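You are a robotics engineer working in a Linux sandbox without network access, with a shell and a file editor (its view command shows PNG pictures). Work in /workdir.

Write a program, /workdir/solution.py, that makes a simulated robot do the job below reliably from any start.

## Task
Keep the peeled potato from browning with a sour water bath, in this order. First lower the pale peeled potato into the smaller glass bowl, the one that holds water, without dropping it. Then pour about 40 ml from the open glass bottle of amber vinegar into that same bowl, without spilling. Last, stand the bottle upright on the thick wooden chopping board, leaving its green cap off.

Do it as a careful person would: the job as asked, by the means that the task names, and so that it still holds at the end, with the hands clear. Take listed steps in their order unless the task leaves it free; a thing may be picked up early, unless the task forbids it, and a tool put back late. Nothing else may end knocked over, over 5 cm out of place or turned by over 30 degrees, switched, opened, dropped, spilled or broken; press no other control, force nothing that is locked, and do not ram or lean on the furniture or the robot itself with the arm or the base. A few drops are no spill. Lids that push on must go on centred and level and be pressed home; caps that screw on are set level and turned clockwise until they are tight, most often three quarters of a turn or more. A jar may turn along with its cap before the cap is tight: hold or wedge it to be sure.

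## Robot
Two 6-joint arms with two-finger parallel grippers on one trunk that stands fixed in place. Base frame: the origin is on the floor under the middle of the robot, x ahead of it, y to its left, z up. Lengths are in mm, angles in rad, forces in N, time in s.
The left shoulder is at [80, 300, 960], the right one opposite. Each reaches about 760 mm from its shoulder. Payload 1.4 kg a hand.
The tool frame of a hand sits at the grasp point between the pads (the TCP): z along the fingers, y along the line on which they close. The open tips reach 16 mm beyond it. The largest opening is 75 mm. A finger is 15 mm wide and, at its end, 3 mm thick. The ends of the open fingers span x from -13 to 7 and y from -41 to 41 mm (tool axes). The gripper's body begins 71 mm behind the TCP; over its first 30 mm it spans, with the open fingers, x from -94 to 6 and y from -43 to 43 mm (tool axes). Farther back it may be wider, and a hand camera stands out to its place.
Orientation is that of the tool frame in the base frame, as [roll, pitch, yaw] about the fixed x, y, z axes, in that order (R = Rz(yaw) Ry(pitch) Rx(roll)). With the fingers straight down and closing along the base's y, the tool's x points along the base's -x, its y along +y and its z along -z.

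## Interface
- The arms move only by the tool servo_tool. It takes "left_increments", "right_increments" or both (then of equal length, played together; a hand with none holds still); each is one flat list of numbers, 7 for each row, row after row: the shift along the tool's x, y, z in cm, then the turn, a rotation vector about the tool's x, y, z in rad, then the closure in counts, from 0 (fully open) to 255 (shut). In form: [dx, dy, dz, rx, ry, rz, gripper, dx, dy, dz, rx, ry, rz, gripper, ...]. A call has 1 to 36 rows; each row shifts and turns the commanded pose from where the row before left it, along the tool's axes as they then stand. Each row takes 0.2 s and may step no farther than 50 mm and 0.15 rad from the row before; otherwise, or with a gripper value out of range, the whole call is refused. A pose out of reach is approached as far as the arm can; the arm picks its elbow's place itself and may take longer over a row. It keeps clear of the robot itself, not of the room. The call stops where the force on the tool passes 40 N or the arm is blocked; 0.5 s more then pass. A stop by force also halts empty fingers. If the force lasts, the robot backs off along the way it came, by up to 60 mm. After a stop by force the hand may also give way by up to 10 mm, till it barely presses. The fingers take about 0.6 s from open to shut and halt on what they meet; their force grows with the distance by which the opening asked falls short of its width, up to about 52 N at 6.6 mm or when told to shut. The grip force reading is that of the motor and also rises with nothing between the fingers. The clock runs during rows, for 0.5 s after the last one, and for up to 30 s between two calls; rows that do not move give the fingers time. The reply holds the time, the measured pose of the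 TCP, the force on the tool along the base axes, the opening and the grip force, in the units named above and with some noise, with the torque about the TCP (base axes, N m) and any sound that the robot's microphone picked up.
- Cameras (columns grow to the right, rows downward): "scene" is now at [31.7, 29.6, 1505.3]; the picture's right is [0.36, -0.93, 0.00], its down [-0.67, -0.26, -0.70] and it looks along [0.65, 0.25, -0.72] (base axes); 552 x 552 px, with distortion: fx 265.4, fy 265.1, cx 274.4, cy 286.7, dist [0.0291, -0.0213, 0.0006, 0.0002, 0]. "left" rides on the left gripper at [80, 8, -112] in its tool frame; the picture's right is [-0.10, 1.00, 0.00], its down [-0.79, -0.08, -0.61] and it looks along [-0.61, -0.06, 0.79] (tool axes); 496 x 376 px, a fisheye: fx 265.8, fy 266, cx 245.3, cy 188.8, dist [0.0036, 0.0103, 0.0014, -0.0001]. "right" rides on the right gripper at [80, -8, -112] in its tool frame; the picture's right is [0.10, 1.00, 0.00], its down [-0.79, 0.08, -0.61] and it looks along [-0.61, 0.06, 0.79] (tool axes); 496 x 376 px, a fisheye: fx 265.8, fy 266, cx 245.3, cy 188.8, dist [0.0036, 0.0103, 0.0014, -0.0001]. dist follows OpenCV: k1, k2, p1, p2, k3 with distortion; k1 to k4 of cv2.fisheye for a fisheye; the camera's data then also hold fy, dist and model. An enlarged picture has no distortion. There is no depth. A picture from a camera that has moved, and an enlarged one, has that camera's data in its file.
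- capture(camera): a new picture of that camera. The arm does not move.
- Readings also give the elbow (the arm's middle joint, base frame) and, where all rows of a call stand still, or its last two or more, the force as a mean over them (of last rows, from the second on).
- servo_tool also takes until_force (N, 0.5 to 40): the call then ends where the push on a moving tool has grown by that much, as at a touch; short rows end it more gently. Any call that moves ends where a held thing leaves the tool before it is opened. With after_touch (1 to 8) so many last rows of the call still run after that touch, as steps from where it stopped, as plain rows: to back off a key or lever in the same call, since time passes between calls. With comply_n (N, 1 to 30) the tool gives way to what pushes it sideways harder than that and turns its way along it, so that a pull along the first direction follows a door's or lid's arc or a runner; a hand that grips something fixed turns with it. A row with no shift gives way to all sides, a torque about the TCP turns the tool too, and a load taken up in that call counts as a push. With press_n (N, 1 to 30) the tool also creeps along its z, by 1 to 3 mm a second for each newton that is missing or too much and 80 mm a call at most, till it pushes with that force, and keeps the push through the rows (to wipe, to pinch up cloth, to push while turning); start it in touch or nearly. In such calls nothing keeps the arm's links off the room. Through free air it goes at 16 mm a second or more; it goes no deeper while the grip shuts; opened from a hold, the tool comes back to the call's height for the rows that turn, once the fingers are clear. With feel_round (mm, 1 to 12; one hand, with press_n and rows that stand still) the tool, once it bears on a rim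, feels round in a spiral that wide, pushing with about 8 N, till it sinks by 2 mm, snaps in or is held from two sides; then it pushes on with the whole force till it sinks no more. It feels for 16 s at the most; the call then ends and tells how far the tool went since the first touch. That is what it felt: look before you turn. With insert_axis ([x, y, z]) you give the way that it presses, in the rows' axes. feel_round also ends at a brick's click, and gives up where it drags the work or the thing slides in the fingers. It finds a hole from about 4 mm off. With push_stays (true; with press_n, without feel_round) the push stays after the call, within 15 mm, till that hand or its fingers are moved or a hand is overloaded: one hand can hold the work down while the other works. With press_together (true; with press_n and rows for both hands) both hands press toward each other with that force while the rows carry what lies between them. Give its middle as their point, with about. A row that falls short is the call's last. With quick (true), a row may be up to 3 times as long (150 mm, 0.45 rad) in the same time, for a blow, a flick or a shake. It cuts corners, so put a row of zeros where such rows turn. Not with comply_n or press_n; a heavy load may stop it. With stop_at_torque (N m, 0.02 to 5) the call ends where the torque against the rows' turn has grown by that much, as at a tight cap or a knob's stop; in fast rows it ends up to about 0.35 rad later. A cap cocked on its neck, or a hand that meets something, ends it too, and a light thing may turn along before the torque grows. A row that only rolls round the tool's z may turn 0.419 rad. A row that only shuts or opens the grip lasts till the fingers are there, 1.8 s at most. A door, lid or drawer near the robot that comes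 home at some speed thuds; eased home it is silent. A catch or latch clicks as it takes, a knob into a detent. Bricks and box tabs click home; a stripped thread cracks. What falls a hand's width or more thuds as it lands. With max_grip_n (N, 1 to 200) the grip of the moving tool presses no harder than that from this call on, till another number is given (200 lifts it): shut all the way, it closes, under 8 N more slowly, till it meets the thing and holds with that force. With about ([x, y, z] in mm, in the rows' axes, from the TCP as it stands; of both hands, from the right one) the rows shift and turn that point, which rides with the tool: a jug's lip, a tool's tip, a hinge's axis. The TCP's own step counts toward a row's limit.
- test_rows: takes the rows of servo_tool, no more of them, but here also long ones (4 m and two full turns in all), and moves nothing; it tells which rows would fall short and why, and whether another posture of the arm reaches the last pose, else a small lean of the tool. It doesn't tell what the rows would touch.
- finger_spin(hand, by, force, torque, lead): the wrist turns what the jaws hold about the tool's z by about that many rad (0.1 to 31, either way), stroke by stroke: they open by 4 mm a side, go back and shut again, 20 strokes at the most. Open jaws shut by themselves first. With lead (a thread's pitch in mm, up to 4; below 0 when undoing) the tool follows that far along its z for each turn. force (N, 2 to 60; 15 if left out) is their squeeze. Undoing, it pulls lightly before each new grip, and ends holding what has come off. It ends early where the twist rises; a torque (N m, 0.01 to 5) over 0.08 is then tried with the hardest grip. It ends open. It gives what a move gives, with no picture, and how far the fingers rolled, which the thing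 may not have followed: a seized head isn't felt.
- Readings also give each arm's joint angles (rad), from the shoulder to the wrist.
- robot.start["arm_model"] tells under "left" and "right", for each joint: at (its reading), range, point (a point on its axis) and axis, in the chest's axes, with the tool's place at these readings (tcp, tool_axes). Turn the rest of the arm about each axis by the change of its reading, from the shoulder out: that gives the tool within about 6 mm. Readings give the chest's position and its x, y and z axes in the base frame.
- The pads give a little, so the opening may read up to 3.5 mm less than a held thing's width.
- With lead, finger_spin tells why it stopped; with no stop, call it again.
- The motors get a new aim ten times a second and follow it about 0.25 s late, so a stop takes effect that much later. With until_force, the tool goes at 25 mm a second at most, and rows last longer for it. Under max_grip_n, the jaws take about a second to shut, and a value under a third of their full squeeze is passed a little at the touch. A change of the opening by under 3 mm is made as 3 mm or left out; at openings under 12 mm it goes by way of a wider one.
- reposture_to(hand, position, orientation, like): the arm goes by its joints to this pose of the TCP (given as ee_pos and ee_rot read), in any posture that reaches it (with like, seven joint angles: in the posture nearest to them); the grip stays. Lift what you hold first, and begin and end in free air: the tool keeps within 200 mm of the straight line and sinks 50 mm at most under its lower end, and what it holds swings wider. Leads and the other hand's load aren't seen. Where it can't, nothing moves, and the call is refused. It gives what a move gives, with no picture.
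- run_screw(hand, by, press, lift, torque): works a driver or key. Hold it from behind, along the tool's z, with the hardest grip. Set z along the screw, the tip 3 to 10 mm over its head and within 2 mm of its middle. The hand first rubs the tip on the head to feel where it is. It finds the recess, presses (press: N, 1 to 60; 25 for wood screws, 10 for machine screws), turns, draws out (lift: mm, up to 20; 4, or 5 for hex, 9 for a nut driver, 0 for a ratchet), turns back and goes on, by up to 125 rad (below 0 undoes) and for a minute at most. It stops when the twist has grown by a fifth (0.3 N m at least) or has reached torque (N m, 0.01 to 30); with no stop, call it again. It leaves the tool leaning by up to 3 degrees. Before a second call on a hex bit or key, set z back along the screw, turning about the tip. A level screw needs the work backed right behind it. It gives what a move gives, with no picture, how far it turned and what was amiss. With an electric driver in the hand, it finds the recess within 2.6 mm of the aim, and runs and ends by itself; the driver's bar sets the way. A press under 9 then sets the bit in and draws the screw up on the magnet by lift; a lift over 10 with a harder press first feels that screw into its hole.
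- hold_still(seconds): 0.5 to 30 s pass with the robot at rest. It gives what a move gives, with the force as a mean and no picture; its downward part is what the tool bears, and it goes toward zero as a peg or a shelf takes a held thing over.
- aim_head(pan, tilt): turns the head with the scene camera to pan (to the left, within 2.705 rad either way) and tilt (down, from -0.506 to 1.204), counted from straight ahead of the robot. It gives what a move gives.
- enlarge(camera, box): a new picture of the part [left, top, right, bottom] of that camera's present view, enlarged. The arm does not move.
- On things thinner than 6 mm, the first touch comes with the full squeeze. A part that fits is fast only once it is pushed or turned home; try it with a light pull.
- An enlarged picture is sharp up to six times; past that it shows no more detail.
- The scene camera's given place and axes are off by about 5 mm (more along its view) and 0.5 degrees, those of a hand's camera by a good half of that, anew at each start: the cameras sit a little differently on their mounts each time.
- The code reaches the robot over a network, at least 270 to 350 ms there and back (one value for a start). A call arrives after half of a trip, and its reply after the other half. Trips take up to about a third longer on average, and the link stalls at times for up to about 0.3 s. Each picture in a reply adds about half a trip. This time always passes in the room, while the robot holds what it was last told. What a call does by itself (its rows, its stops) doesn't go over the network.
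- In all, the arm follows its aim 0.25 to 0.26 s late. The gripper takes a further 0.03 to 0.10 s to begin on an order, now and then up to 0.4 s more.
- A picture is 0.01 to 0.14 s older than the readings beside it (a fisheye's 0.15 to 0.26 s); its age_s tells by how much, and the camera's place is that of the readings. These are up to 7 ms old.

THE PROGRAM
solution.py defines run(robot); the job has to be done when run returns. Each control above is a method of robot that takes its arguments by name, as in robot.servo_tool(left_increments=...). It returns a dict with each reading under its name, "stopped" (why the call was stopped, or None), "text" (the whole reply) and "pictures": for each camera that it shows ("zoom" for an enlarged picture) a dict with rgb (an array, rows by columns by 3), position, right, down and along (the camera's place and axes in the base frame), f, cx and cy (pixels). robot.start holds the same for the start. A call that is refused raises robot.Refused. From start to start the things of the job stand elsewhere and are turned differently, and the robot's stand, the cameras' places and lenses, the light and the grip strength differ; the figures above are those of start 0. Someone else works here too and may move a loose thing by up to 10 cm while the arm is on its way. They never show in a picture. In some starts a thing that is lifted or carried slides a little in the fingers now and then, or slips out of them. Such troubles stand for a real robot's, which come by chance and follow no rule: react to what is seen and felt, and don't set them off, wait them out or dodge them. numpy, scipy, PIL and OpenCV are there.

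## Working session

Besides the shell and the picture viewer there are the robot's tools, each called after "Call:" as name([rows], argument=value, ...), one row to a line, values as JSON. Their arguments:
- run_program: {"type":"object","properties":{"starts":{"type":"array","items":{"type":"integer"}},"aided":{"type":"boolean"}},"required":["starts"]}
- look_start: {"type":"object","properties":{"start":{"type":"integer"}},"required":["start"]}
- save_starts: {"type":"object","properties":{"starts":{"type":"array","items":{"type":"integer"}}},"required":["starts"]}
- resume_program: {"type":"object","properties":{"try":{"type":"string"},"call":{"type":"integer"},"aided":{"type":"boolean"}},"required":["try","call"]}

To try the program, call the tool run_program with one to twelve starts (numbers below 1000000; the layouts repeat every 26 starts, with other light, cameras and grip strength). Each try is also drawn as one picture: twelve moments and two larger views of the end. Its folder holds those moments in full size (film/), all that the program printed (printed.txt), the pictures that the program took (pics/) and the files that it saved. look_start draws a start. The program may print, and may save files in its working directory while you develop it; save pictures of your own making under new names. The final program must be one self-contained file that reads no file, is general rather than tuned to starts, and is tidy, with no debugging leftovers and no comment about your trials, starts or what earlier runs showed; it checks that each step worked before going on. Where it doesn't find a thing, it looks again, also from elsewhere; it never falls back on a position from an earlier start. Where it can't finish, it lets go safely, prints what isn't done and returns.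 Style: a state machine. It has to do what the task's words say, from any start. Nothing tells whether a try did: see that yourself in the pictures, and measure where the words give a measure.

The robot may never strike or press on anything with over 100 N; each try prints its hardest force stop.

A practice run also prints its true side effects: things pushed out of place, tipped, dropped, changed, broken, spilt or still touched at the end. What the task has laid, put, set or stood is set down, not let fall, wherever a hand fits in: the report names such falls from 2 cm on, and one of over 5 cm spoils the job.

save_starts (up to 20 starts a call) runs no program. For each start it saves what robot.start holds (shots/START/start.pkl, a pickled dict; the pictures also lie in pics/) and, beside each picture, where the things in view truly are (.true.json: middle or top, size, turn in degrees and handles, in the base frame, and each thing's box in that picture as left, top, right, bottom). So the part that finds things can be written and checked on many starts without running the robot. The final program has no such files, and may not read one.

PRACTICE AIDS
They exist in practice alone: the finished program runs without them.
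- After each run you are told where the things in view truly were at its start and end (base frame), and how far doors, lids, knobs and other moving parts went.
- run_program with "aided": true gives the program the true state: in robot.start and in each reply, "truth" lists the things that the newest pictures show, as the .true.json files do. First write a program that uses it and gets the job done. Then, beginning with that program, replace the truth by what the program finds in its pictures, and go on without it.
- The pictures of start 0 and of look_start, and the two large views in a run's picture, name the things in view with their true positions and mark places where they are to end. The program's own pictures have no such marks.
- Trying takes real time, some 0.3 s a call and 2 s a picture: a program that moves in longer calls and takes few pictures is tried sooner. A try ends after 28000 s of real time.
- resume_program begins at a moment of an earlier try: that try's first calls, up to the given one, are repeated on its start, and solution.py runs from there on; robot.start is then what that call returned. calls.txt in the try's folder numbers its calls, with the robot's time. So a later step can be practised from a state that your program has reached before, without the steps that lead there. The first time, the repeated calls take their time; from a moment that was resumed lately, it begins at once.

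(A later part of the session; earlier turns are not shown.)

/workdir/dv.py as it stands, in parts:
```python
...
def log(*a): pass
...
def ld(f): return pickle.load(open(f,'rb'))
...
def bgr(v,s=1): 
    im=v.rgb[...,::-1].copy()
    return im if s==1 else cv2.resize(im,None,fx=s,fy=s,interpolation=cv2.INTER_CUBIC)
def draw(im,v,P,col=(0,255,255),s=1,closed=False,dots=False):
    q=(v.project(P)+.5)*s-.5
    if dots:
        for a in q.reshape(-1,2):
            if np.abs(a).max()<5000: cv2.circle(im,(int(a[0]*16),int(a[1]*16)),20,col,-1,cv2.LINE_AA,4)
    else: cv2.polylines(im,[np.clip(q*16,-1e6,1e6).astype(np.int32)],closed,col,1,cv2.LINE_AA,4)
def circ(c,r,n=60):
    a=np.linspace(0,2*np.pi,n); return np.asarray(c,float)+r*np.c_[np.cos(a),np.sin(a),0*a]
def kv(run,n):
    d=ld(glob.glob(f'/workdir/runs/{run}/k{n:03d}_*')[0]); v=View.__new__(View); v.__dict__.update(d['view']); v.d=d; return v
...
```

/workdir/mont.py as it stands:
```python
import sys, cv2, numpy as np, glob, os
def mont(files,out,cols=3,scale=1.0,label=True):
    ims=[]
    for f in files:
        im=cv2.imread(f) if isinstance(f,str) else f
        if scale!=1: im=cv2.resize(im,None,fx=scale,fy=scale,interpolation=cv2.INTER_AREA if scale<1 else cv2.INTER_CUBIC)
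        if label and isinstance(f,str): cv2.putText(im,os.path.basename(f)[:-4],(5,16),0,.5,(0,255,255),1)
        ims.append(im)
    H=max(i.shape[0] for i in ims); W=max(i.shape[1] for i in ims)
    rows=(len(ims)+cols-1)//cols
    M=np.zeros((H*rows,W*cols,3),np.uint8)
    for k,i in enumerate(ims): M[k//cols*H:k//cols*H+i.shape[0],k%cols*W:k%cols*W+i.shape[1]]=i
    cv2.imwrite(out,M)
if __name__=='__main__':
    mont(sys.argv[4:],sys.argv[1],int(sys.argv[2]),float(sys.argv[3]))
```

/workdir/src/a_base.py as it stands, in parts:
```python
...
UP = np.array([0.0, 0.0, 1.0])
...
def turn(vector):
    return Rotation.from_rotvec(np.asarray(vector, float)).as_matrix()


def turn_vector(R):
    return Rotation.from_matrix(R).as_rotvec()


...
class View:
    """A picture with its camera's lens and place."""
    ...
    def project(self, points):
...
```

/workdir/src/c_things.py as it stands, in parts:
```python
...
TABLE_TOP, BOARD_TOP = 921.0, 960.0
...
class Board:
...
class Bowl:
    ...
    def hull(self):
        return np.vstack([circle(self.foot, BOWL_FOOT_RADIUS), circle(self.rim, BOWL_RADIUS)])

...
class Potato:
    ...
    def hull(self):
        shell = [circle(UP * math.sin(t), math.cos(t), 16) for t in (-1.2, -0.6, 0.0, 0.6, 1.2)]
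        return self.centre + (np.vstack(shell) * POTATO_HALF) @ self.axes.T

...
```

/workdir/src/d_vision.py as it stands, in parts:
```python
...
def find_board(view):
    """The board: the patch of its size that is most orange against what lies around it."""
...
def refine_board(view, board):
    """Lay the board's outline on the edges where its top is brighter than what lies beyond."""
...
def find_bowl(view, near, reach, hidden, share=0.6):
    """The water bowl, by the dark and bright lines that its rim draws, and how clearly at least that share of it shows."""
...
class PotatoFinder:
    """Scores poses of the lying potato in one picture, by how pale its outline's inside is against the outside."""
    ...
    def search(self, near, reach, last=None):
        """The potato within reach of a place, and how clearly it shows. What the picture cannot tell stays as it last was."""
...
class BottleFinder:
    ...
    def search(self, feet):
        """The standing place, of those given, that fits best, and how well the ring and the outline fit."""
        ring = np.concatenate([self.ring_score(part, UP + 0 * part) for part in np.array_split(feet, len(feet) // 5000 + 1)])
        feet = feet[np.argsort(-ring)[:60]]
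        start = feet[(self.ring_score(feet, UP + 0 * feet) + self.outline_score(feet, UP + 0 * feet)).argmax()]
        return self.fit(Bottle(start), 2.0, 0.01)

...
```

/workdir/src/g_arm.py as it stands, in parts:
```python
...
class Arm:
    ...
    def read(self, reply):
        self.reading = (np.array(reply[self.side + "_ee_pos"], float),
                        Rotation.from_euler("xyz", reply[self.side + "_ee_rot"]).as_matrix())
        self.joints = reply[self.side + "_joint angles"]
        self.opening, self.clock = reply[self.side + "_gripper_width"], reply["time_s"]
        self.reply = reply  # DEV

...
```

```bash
cd /workdir && grep -E 'MEASURE|SIP|POURED|^level' runs/037_start150/log.txt | cut -c1-220; echo; grep -E 'MEASURE|SIP|POURED|^level' runs/037_start147/log.txt | cut -c1-220; echo; grep -E 'STATE|SETBACK|plan|potato' runs/037_start147/log.txt | head -90 | cut -c1-160; cat t34.py t33.py
```

```text
level 133.886 0.792 0.351 depth 0.636 band 0.26
MEASURE slid [ 0.  -0.   0.1] [-0.  0.  0.] 0.902 0.661 tilt 36.772 level 133.886 0.792 V 354.921
POURED 0.0 tilt error 4.0
SIP want 20.0 tilt 78.0 reached 78.411 78.411 for 2.4 lip [-12.2  13.8  82.6]
level 133.698 0.786 0.365 depth 0.633 band 0.259
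MEASURE slid [-0.   0.  -0.3] [-0.  -0.1  0. ] 0.902 0.664 tilt 37.234 level 133.698 0.786 V 354.367
POURED 0.554 tilt error 2.2
SIP want 20.0 tilt 79.8 reached 80.316 80.316 for 2.4 lip [-12.4  13.3  79.3]
level 133.269 0.798 0.399 depth 0.638 band 0.24
MEASURE slid [-0.5  0.1  0. ] [ 0. -0. -0.] 0.914 0.657 tilt 37.456 level 133.269 0.798 V 353.261
POURED 1.66 tilt error 0.45
SIP want 20.0 tilt 81.6 reached 81.549 81.55 for 5.8 lip [-12.1  12.4  78. ]
level 133.475 0.791 0.386 depth 0.625 band 0.249
MEASURE slid [ 0.5 -0.  -0.2] [ 0.  0. -0.] 0.916 0.667 tilt 37.274 level 133.475 0.791 V 353.807
POURED 1.114 tilt error -1.2
SIP want 20.0 tilt 83.25 reached 83.32 83.32 for 4.9 lip [-11.7  12.5  72.3]
level 125.091 0.852 0.444 depth 0.624 band 0.215
MEASURE slid [-0.1  0.   0.5] [0. 0. 0.] 0.899 0.658 tilt 37.019 level 125.091 0.852 V 332.298
POURED 22.623 tilt error -1.1
SIP want 10.426 tilt 83.4 reached 83.753 83.753 for 2.4 lip [-12.2  12.9  70.9]
level 123.348 0.854 0.482 depth 0.613 band 0.219
MEASURE slid [-1.   0.   0.4] [ 0. -0. -0.] 0.913 0.651 tilt 37.292 level 123.348 0.854 V 327.632
POURED 27.289 tilt error -1.25
SIP want 7.627 tilt 83.55 reached 83.376 83.791 for 9.0 lip [-8.9 11.4 67.5]
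level 117.912 0.904 0.787 depth 1.369 band 0.301
MEASURE slid [-0.2 -0.  -0.2] [-0.  -0.1  0. ] 0.913 0.655 tilt 37.037 level 113.912 0.904 V 301.882
POURED 53.039 tilt error -0.75

level 134.673 0.762 0.417 depth 0.6 band 0.244
MEASURE slid [-0.1  0.1 -0. ] [ 0. -0. -0.] 0.822 0.644 tilt 37.789 level 134.673 0.762 V 356.664
POURED 0.0 tilt error 4.0
SIP want 20.0 tilt 77.9 reached 77.957 77.957 for 5.1 lip [-12.4  11.9  85.8]
level 138.004 0.758 0.56 depth 1.433 band 0.329
MEASURE slid [0.6 0.1 0.8] [-0.   0.2 -0. ] 0.823 0.659 tilt 38.928 level 134.004 0.758 V 354.787
POURED 1.877 tilt error 2.55
SIP want 20.0 tilt 79.45 reached 79.55 79.549 for 4.6 lip [-11.7  12.   81.2]
level 135.012 0.783 0.43 depth 0.59 band 0.243
MEASURE slid [-0.1  0.  -0.3] [ 0.  -0.1 -0. ] 0.82 0.63 tilt 38.831 level 135.012 0.783 V 357.273
POURED -0.609 tilt error 0.7
SIP want 20.0 tilt 81.15 reached 80.961 80.961 for 7.6 lip [-11.3  12.5  77.8]
level 135.899 0.711 0.535 depth 0.65 band 0.247
MEASURE slid [-0.3  0.   0.2] [ 0.   0.1 -0. ] 0.838 0.649 tilt 38.788 level 135.899 0.711 V 359.432
POURED -2.768 tilt error -0.9
SIP want 20.0 tilt 82.65 reached 82.677 82.731 for 5.5 lip [-10.9  11.2  75.5]
level 124.744 0.898 0.767 depth 1.429 band 0.285
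MEASURE slid [-0.4 -0.   0.5] [ 0.  -0.1 -0. ] 0.839 0.646 tilt 38.44 level 120.744 0.898 V 320.539
POURED 36.124 tilt error -0.05
SIP want 3.876 tilt 82.35 reached 82.345 82.284 for 5.8 lip [-10.2  11.9  74.4]
level 122.175 0.855 0.466 depth 0.568 band 0.252
MEASURE slid [ 0.2 -0.  -0. ] [-0.   0.2  0. ] 0.838 0.625 tilt 38.826 level 122.175 0.855 V 324.357
POURED 32.307 tilt error -0.25
SIP want 6.0 tilt 82.6 reached 82.472 82.472 for 8.1 lip [-10.3  11.4  75.3]
level 120.878 0.854 0.475 depth 0.549 band 0.26
MEASURE slid [-0.2  0.   0.2] [-0.  0.  0.] 0.838 0.627 tilt 38.889 level 120.878 0.854 V 320.868
POURED 35.796 tilt error -0.35
SIP want 4.204 tilt 82.7 reached 82.938 82.938 for 2.4 lip [-10.7  11.   73.5]
level 119.386 0.857 0.457 depth 0.543 band 0.259
MEASURE slid [-1.2 -0.1 -0.2] [ 0.  -0.1  0. ] 0.851 0.628 tilt 38.823 level 119.386 0.857 V 316.836
POURED 39.827 tilt error -0.3

STATE clear_view
STATE survey
potato [514.5  99.2   0.5] 0.803 0.917
STATE choose_step
plan [-0.51, -0.01, -0.65, -0.05, 1.39, 0.18] 1.281
STATE pick_potato
plan [370.48, 296.03, 1097.88, 0.12, 0.44, 0.01] -5.723
plan [-0.56, -0.02, -0.7, -0.07, 1.98, 0.15] 1.404
potato [514.3  98.9   0.5] 0.648 0.696
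potato at [-0.2 -0.3  0. ] -0.15 0.488 0.648
potato [514.6  99.3   0.5] 0.689 0.739
potato at [0.1 0.1 0. ] 0.018 179.37 0.689
STATE lower_potato
plan [0.28, -0.65, -0.06, -5.45, -4.63, 0.0] 0.719
STATE survey
potato [539.2 359.2   0.5] 0.334 0.54
STATE choose_step
plan [-0.76, 0.01, -0.35, -0.38, 7.4, 0.22] 240.811
plan [-0.5, -0.33, -1.16, 0.25, 9.0, 0.38] 738.475
plan [-0.76, 0.01, -0.35, -0.38, 7.4, 0.22] 240.811
plan [-0.5, -0.33, -1.16, 0.25, 9.0, 0.38] 738.475
plan [-0.76, 0.01, -0.35, -0.38, 7.4, 0.22] 240.811
plan [-0.5, -0.33, -1.16, 0.25, 9.0, 0.38] 738.475
SETBACK no hand reaches the potato
STATE recover
STATE clear_hands
STATE survey
potato [539.7 359.5   0.5] 0.333 0.54
STATE choose_step
plan [-0.68, -0.02, -0.35, -0.38, 7.36, 0.23] 240.909
plan [-0.37, -0.38, -1.16, 0.3, 9.0, 0.37] 738.64
plan [-0.68, -0.02, -0.35, -0.38, 7.36, 0.23] 240.909
plan [-0.37, -0.38, -1.16, 0.3, 9.0, 0.37] 738.64
plan [-0.68, -0.02, -0.35, -0.38, 7.36, 0.23] 240.909
plan [-0.37, -0.38, -1.16, 0.3, 9.0, 0.37] 738.64
SETBACK no hand reaches the potato
STATE recover
STATE clear_hands
STATE survey
potato [540.  359.5   0.5] 0.337 0.537
STATE choose_step
plan [-0.68, -0.02, -0.35, -0.38, 7.36, 0.23] 240.91
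plan [-0.42, -0.4, -1.16, 0.31, 9.0, 0.37] 738.062
plan [-0.68, -0.02, -0.35, -0.38, 7.36, 0.23] 240.91
plan [-0.42, -0.4, -1.16, 0.31, 9.0, 0.37] 738.062
plan [-0.68, -0.02, -0.35, -0.38, 7.36, 0.23] 240.91
plan [-0.42, -0.4, -1.16, 0.31, 9.0, 0.37] 738.062
SETBACK no hand reaches the potato
STATE recover
STATE clear_hands
STATE survey
potato [540.4 311.    2.5] 0.328 0.589
STATE choose_step
plan [0.15, 1.36, 86.0] 33.068
plan [0.0, 1.26, 88.84] 2.07
STATE relay_bottle
plan [319.77, 41.26, 1160.0, 1.06, 0.71, -0.24] -4.659
plan [-0.01, 1.27, 88.61] 2.812
plan [-0.0, 1.29, 88.78] 3.839
plan [141.68, 51.22] 0.328
plan [-170.0, -351.11, 0.0] 0.0
STATE survey
STATE choose_step
plan [0.0, 1.17, 89.96] 0.0
STATE pick_bottle
plan [365.84, 270.35, 1097.45, -0.07, 0.47, -0.18] -5.583
plan [0.0, 1.17, 89.96] 0.0
plan [0.0, 1.17, 89.96] 0.0
plan [59.98, 59.95] 0.0
STATE approach_bowl
plan [0.0, 0.67, 14.82, 61.42] 0.702
plan [-63.46, 126.73, 79.76, -0.05, -0.0] 0.161
plan [-22.64, -367.37, -10.53, 1.27, 1.42, -0.82] 0.2
STATE measure
STATE sip
STATE measure
STATE sip
STATE measure
STATE sip
STATE measure
STATE sip
STATE measure
STATE sip
STATE measure
STATE sip
STATE measure
STATE sip
STATE measure
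STATE leave_bowl
STATE put_bottle_down
from t33 import *
def fitted(run,a=0,b=99):
    out=[];sighted=None;lastpose=None
    for n,v,h,held in measures(run)[a:b]:
        F=BottleFinder(v)
        bt,ring,outl=F.fit(held.moved(*h['pose']),12.0,0.035,0.5)
        bt,ring,outl=F.fit(bt,3.0,0.02,0.03)
        out.append((n,v,h,bt))
    return out
def rect(v,bt,s=6,half=45):
    # upright rectified view of the shoulder, in the vertical plane through the axis
    c=bt.at(145.0); way=unit(bt.axis*[1,1,0])
    x=np.arange(-half,half,1/s); X,Y=np.meshgrid(x,x)
    P=c+X[...,None]*way-Y[...,None]*UP
    return cv2.remap(bgr(v),v.project(P).astype(np.float32),None,cv2.INTER_CUBIC),c
if __name__=='__main__':
    ims=[]
    for n,v,h,bt in fitted(sys.argv[1],int(sys.argv[2]),int(sys.argv[3])):
        im,c=rect(v,bt,5); lev,seen=find_level(v,bt)
        y=int((45-(bt.at(lev)[2]-c[2]))*5); cv2.line(im,(400,y),(450,y),(0,255,255),1)
        cv2.putText(im,'%d L%.1f s%.2f V%.0f dz%.0f'%(n,lev,seen,liquid_volume(lev,bt.tilt),v.origin[2]-bt.at(lev)[2]),(5,20),0,0.6,(0,255,255),2); ims.append(im)
    mont(ims,'dbg/m.png',4)
from dv import *
def measures(run):
    out=[]
    for f in sorted(glob.glob(f'/workdir/runs/{run}/k*_holder.pkl')):
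        n=int(os.path.basename(f)[1:4]); h=ld(f); v=kv(run,n-1)
        held=Bottle(h['held']['foot'],h['held']['axis'])
        out.append((n,v,h,held))
    return out
if __name__=='__main__':
    run=sys.argv[1]; M=measures(run); ims=[]
    for n,v,h,held in M[int(sys.argv[2]):int(sys.argv[3])]:
        im=bgr(v); cv2.putText(im,str(n),(5,20),0,0.7,(0,255,255),2); ims.append(im)
    print(ims[0].shape)
    rows=[np.hstack(ims[i:i+3]+[ims[0]*0]*(3-len(ims[i:i+3]))) for i in range(0,len(ims),3)]
    cv2.imwrite('dbg/m.png',np.vstack(rows))
```

```bash
cd /workdir && cat dv.py; ls runs/037_start147 | head -80 | tr '\n' ' '; grep -E '^bowl|^board|^potato' runs/037_start147/log.txt | head -30; python3 t34.py 037_start150 3 7
```

```text
import sys, glob, pickle, os, json, time
for _f in sorted(glob.glob('/workdir/src/[a-w]_*.py')): exec(compile(open(_f).read(),_f,'exec'))
from mont import mont
np.set_printoptions(precision=1,suppress=True,linewidth=200)
def log(*a): pass
def keep(*a): pass
def ld(f): return pickle.load(open(f,'rb'))
def vw(r): return View(list(r['pictures'].values())[0])
def tr(r): return {t['name']:t for t in r['truth']}
def bgr(v,s=1): 
    im=v.rgb[...,::-1].copy()
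    return im if s==1 else cv2.resize(im,None,fx=s,fy=s,interpolation=cv2.INTER_CUBIC)
def draw(im,v,P,col=(0,255,255),s=1,closed=False,dots=False):
    q=(v.project(P)+.5)*s-.5
    if dots:
        for a in q.reshape(-1,2):
            if np.abs(a).max()<5000: cv2.circle(im,(int(a[0]*16),int(a[1]*16)),20,col,-1,cv2.LINE_AA,4)
    else: cv2.polylines(im,[np.clip(q*16,-1e6,1e6).astype(np.int32)],closed,col,1,cv2.LINE_AA,4)
def circ(c,r,n=60):
    a=np.linspace(0,2*np.pi,n); return np.asarray(c,float)+r*np.c_[np.cos(a),np.sin(a),0*a]
def kv(run,n):
    d=ld(glob.glob(f'/workdir/runs/{run}/k{n:03d}_*')[0]); v=View.__new__(View); v.__dict__.update(d['view']); v.d=d; return v
def drawb(im,v,b,col=(0,255,255),s=1):
    F=BottleFinder(v); o=F.outline(b.foot[None],b.axis[None])[0]
    for k in (0,1): draw(im,v,o[k][::2],col,s,dots=True)
    draw(im,v,F.arc(b.foot[None],b.axis[None],RING_HEIGHT,RING_RADIUS,np.linspace(-1.5,1.5,9))[0],col,s,dots=True)
    draw(im,v,F.arc(b.foot[None],b.axis[None],1.5,30.8,np.linspace(-1.5,1.5,9))[0],col,s,dots=True)
calls.txt film film.png joints.txt k001_head.pkl k002_zoom.pkl k003_zoom.pkl k004_zoom.pkl k005_zoom.pkl k006_left.pkl k007_left.pkl k008_left.pkl k009_left.pkl k010_zoom.pkl k011_left.pkl k012_left.pkl k013_head.pkl k014_zoom.pkl k015_zoom.pkl k016_zoom.pkl k017_zoom.pkl k018_head.pkl k019_zoom.pkl k020_zoom.pkl k021_zoom.pkl k022_zoom.pkl k023_head.pkl k024_zoom.pkl k025_zoom.pkl k026_zoom.pkl k027_zoom.pkl k028_head.pkl k029_zoom.pkl k030_zoom.pkl k031_zoom.pkl k032_zoom.pkl k033_right.pkl k034_right.pkl k035_right.pkl k036_right.pkl k037_right.pkl k038_right.pkl k039_head.pkl k040_zoom.pkl k041_zoom.pkl k042_zoom.pkl k043_left.pkl k044_left.pkl k045_left.pkl k046_left.pkl k047_left.pkl k048_zoom.pkl k049_right.pkl k050_holder.pkl k051_zoom.pkl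 k052_right.pkl k053_holder.pkl k054_zoom.pkl k055_right.pkl k056_holder.pkl k057_zoom.pkl k058_right.pkl k059_holder.pkl k060_zoom.pkl k061_right.pkl k062_holder.pkl k063_zoom.pkl k064_right.pkl k065_holder.pkl k066_zoom.pkl k067_right.pkl k068_holder.pkl k069_zoom.pkl k070_right.pkl k071_holder.pkl k072_zoom.pkl k073_left.pkl k074_head.pkl k075_zoom.pkl k076_zoom.pkl board [532.5 284.3   0. ] 0.565
bowl [531.9 275.6] 0.861 0.156
potato [514.5  99.2   0.5] 0.803 0.917
potato [514.3  98.9   0.5] 0.648 0.696
potato at [-0.2 -0.3  0. ] -0.15 0.488 0.648
potato [514.6  99.3   0.5] 0.689 0.739
potato at [0.1 0.1 0. ] 0.018 179.37 0.689
bowl [531.  275.4] 0.982 0.922
board [532.3 284.2   0. ] 0.567
bowl [531.9 275.7] 0.858 0.157
potato [539.2 359.2   0.5] 0.334 0.54
board [532.3 284.2   0. ] 0.567
bowl [531.9 275.6] 0.86 0.157
potato [539.7 359.5   0.5] 0.333 0.54
board [532.4 284.1   0. ] 0.568
bowl [531.9 275.6] 0.859 0.157
potato [540.  359.5   0.5] 0.337 0.537
board [531.2 284.1   0. ] 0.568
bowl [530.8 275.3] 0.852 0.157
potato [540.4 311.    2.5] 0.328 0.589
board [531.  284.1   0. ] 0.566
bowl [530.9 275.3] 0.852 0.157
bowl [530.8 275.9] 0.835 0.737
bowl [530.8 275.9] 0.834 0.735
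bowl [529.4 274.7] 0.831 0.733
bowl [530.6 275.4] 0.83 0.734
bowl [530.9 275.7] 0.829 0.724
bowl [531. 276.] 0.823 0.721
bowl [530.8 275.5] 0.82 0.721
bowl [530.6 275.4] 0.881 0.795
```

View /workdir/dbg/m.png

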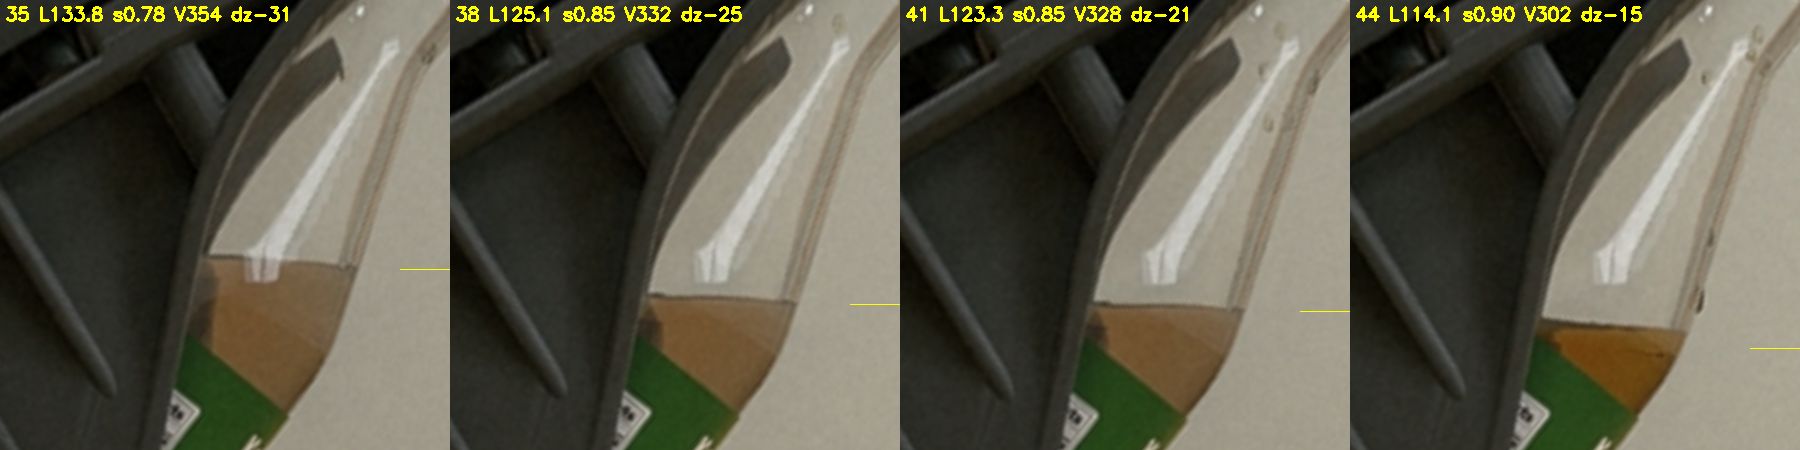

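```bash
cd /workdir && cat > t50.py <<'E'
from dv import *
ims=[]
for n,c in ((15,(539.2,359.2,.5)),(30,(540.4,311,2.5))):
    v=kv('037_start147',n); im=bgr(v,1.5)
    p=Potato([c[0],c[1],BOARD_TOP+23.5],turn(UP*c[2]))
    draw(im,v,p.hull(),s=1.5,dots=True)
    draw(im,v,circ([531.9,275.6,BOARD_TOP+86],97.5),(255,0,0),1.5)
    ims.append(im)
ims.append(bgr(kv('037_start147',14),1.5))
cv2.imwrite('dbg/m.png',np.hstack(ims))
E
python3 t50.py
```

```text
(no output)
```

View /workdir/dbg/m.png

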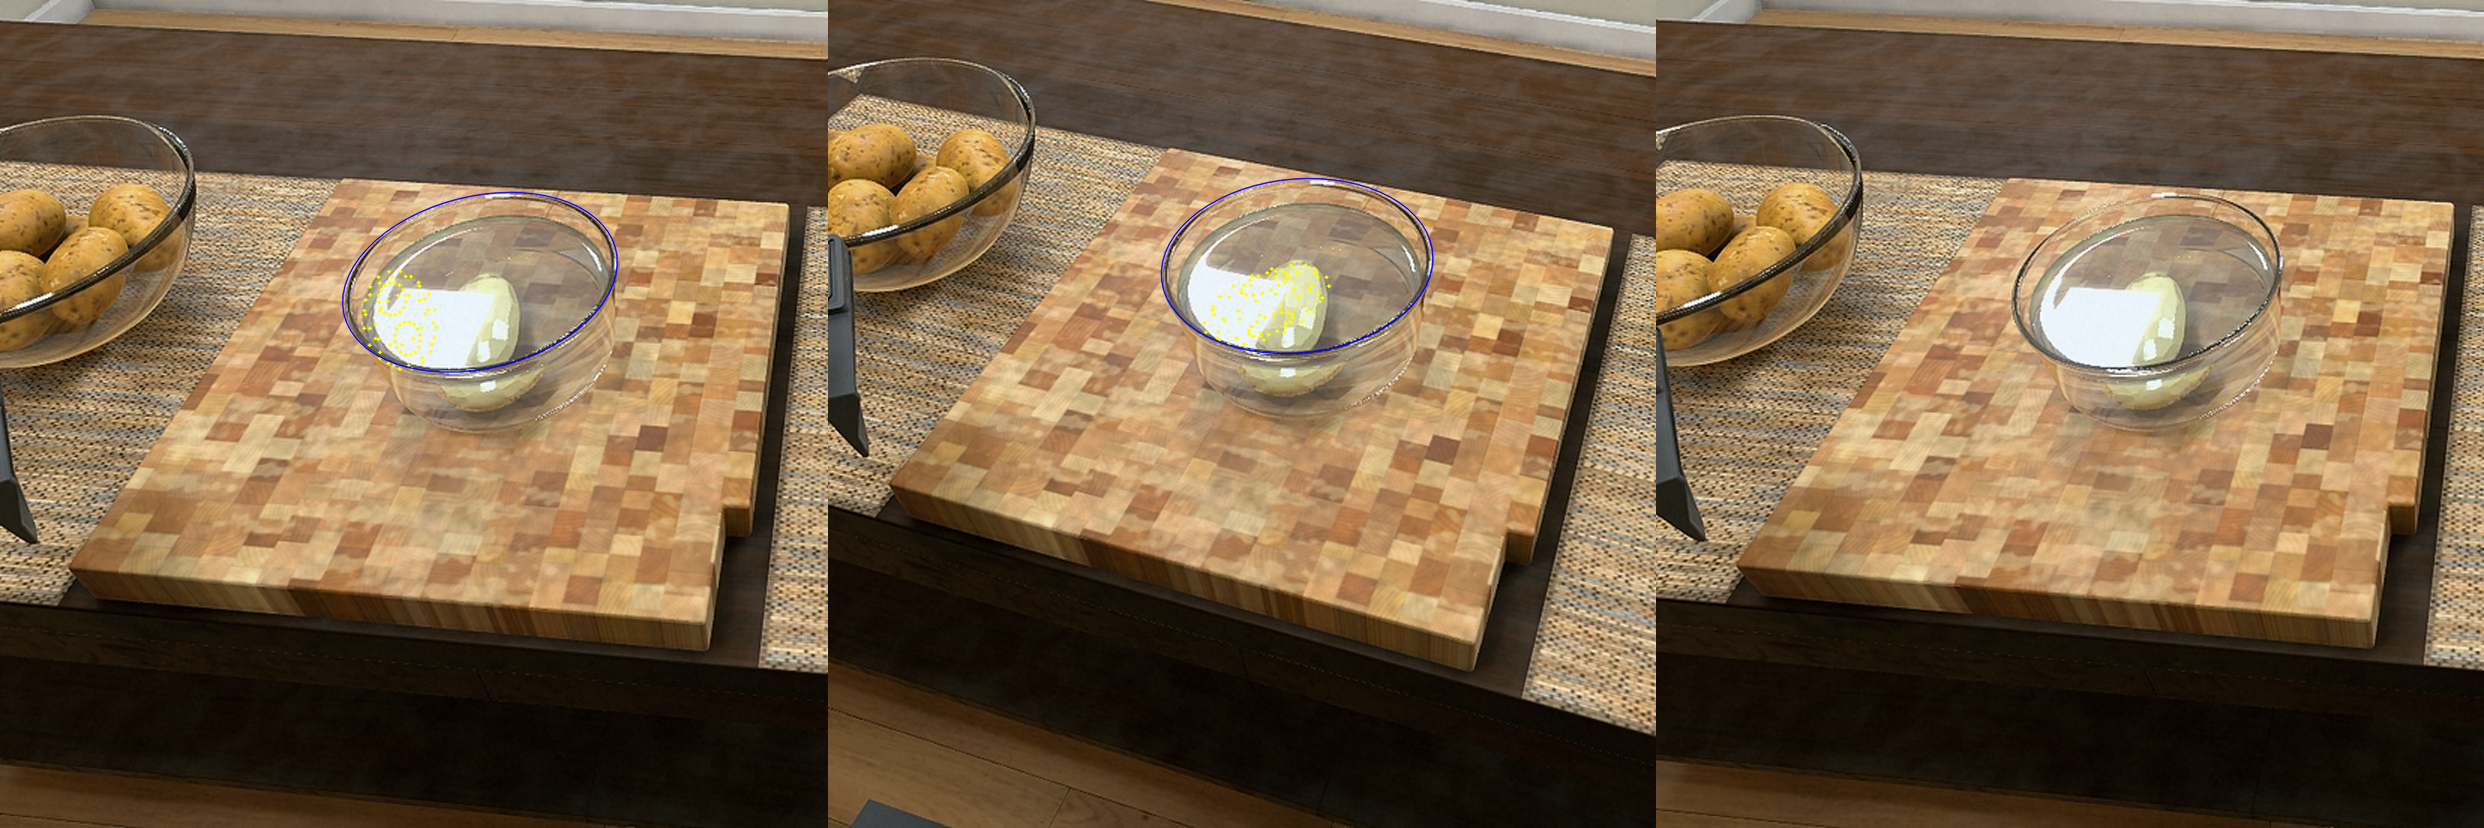

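```bash
cd /workdir && ls runs | tr '\n' ' '; cat > t51.py <<'E'
from dv import *
from multiprocessing import Pool
def one(run):
    out=[]
    try: L=open(f'runs/{run}/log.txt').read()
    except Exception: return out
    heads=sorted(glob.glob(f'runs/{run}/k*_head.pkl'))
    # which surveys come after lower_potato
    states=[l.split()[1] for l in L.split('\n') if l.startswith('STATE')]
    if 'lower_potato' not in states or 'SETBACK' in L and run!='037_start147': return out
    k=0;flags=[];low=False
    for s in states:
        if s=='lower_potato': low=True
        if s=='survey': flags.append(low)
    if len(flags)!=len(heads): return out
    for f,low in zip(heads,flags):
        n=int(os.path.basename(f)[1:4])
        hv=kv(run,n); ov=kv(run,n+1)
        b=find_board(hv); b=b and refine_board(ov,b)
        if not b: continue
        bowl,seen=find_bowl(ov,b.centre,170.0,np.zeros(ov.rgb.shape[:2],bool))
        out.append(dict(run=run,n=n,low=low,view=vars(ov),board=(*b.centre[:2],turn_vector(b.axes)[2]),bowl=bowl.foot))
        if low: break
    return out
if __name__=='__main__':
    runs=sorted(os.path.basename(r) for r in glob.glob('runs/0[23]*'))
    with Pool(4) as p: R=[x for o in p.map(one,runs) for x in o]
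    for r in R: r['view'].pop('d',None)
    pickle.dump(R,open('bowls.pkl','wb')); print(len(R),sum(r['low'] for r in R))
E
nproc; time python3 t51.py
```

```text
003_start4 004_start2 005_start0 005_start1 005_start10 005_start11 005_start12 005_start3 005_start4 005_start5 005_start6 005_start7 005_start8 005_start9 006_start0 006_start12 006_start2 007_start2 008_start2 009_start2 010_start2 011_start2 012_start2 013_start0 013_start1 013_start10 013_start19 013_start3 013_start7 014_start19 015_start19 016_start7 017_start3 018_start3 019_start3 020_start7 021_start7 022_start7 023_start19 024_start19 025_start19 026_start12 026_start19 026_start3 026_start36 026_start7 026_start9 027_start7 028_start7 029_start29 029_start30 029_start35 029_start38 029_start45 029_start47 030_start35 031_start42 031_start44 031_start55 031_start61 031_start64 031_start73 032_start42 033_start42 034_start42 035_start42 035_start44 036_start105 036_start109 036_start110 036_start112 036_start115 036_start117 037_start130 037_start132 037_start134 037_start137 037_start144 037_start145 037_start147 037_start150 037_start152 037_start153 037_start154 037_start155 2
46 22
real	0m39.699s
user	0m53.574s
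sys	0m22.012s
```

```bash
cd /workdir && cat > t52.py <<'E'
from dv import *
R=ld('bowls.pkl'); ims=[]
for r in R:
    v=View.__new__(View); v.__dict__.update(r['view']); b=Board(*r['board']); bowl=Bowl(r['bowl'])
    F=PotatoFinder(v,b)
    p,s=F.search(bowl.foot,30.0)
    q,t=F.search(b.centre,300.0)
    print(r['run'],r['low'],'in %.2f'%s,(p.centre-bowl.foot)[:2],'any %.2f'%t,(q.centre-bowl.foot)[:2])
    c=v.project(bowl.foot+40*UP).astype(int)
    im=bgr(v)[max(c[1]-100,0):c[1]+100,max(c[0]-110,0):c[0]+110].copy(); im=cv2.resize(im,(220,200))
    cv2.putText(im,'%s %.2f'%(r['run'][9:],s),(3,14),0,0.5,(255,0,0),2); ims.append((r['low'],im))
mont([im for l,im in sorted(ims,key=lambda x:x[0])],'dbg/m.png',8)
E
python3 t52.py
```

```text
031_start44 False in 0.30 [-16.3  39.7] any 0.73 [ -10.2 -166.6]
031_start44 True in 0.33 [ 8.8 -7.5] any 0.33 [ 8.8 -7.4]
031_start55 False in 0.23 [-12.8  26.1] any 0.73 [ -13.6 -173. ]
031_start55 False in 0.24 [-20.8  28.8] any 0.85 [-144.  -147.3]
031_start55 True in 0.40 [31.   1.1] any 0.40 [24.4  2.3]
031_start64 False in 0.24 [-16.6  40.4] any 0.72 [ -36.4 -168.5]
031_start64 False in 0.24 [-17.7  40.1] any 0.82 [-154.7 -167.6]
031_start64 True in 0.43 [15.8 13.7] any 0.43 [15.9 13.8]
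035_start42 False in 0.14 [ -0.6 -28. ] any 0.79 [ -50.7 -157.7]
035_start42 True in 0.53 [22.6 26.7] any 0.53 [22.6 26.9]
035_start44 False in 0.30 [-16.3  39.7] any 0.72 [ -10.2 -166.6]
035_start44 True in 0.36 [17.1 -7.3] any 0.36 [17.  -7.8]
036_start105 False in 0.18 [  0.8 -33.4] any 0.77 [ -82.6 -188.2]
036_start105 True in 0.55 [25. 26.] any 0.55 [25.2 26. ]
036_start109 False in 0.16 [  1.3 -30.3] any 0.67 [  -0.1 -170.1]
036_start109 True in 0.45 [17.3 11.7] any 0.45 [17.5 11.6]
036_start110 False in 0.18 [ -1.3 -28.9] any 0.78 [ -31.5 -146.8]
036_start110 True in 0.45 [15.1  4.1] any 0.46 [16.4  4.3]
036_start115 False in 0.18 [  0.1 -33.9] any 0.72 [  20.7 -165.3]
036_start115 True in 0.50 [1.4 4.5] any 0.50 [1.4 4.6]
036_start117 False in 0.16 [  3.4 -37.7] any 0.82 [-170.5 -100. ]
036_start117 True in 0.48 [14.7  7.4] any 0.48 [14.7  7.6]
037_start130 False in 0.24 [-4.9 39.6] any 0.75 [ -29.1 -160.9]
037_start130 True in 0.36 [15.2  9.7] any 0.36 [15.2  9.9]
037_start132 False in 0.17 [  0.2 -30. ] any 0.71 [ -16.  -155.3]
037_start132 True in 0.43 [11.7 10.5] any 0.43 [11.7 10.6]
037_start134 False in 0.16 [ -1.7 -30.9] any 0.76 [ -60.6 -162.9]
037_start134 True in 0.50 [17.7 16.7] any 0.50 [18.  16.7]
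037_start137 False in 0.16 [  0.8 -33.8] any 0.75 [-154.1  -79.3]
037_start137 True in 0.41 [14.6 -8.7] any 0.41 [14.5 -8.7]
037_start144 False in 0.17 [  0.  -32.3] any 0.76 [ -46.8 -176.5]
037_start144 True in 0.53 [23.5  9.5] any 0.53 [23.5  9.4]
037_start145 False in 0.14 [ -0.7 -29.4] any 0.80 [ -62.5 -173.5]
037_start145 True in 0.48 [21.3 26.5] any 0.48 [21.3 26.5]
037_start147 False in 0.28 [ 0.8 51.6] any 0.80 [ -18.  -176.6]
037_start147 True in 0.30 [11.  15.4] any 0.33 [ 7.5 83.5]
037_start150 False in 0.16 [ -4.3 -28.5] any 0.84 [-161.4 -109.4]
037_start150 True in 0.50 [23.4  6.8] any 0.50 [23.3  7. ]
037_start152 False in 0.16 [ -1.6 -22.5] any 0.79 [ -35.1 -173.4]
037_start152 True in 0.48 [10.7 10.3] any 0.48 [10.6 10.4]
037_start153 False in 0.24 [-9.9 28.7] any 0.76 [ -78.9 -181.5]
037_start153 True in 0.37 [15.4 10.2] any 0.37 [15.3 10.4]
037_start154 False in 0.26 [-19.4  50.6] any 0.82 [-161.2 -154.2]
037_start154 True in 0.39 [17.1  8.6] any 0.39 [17.1  8.7]
037_start155 False in 0.38 [-21.   28.9] any 0.73 [  -3.9 -166.5]
037_start155 True in 0.36 [11.1 22.4] any 0.37 [-1.5 65.7]
```

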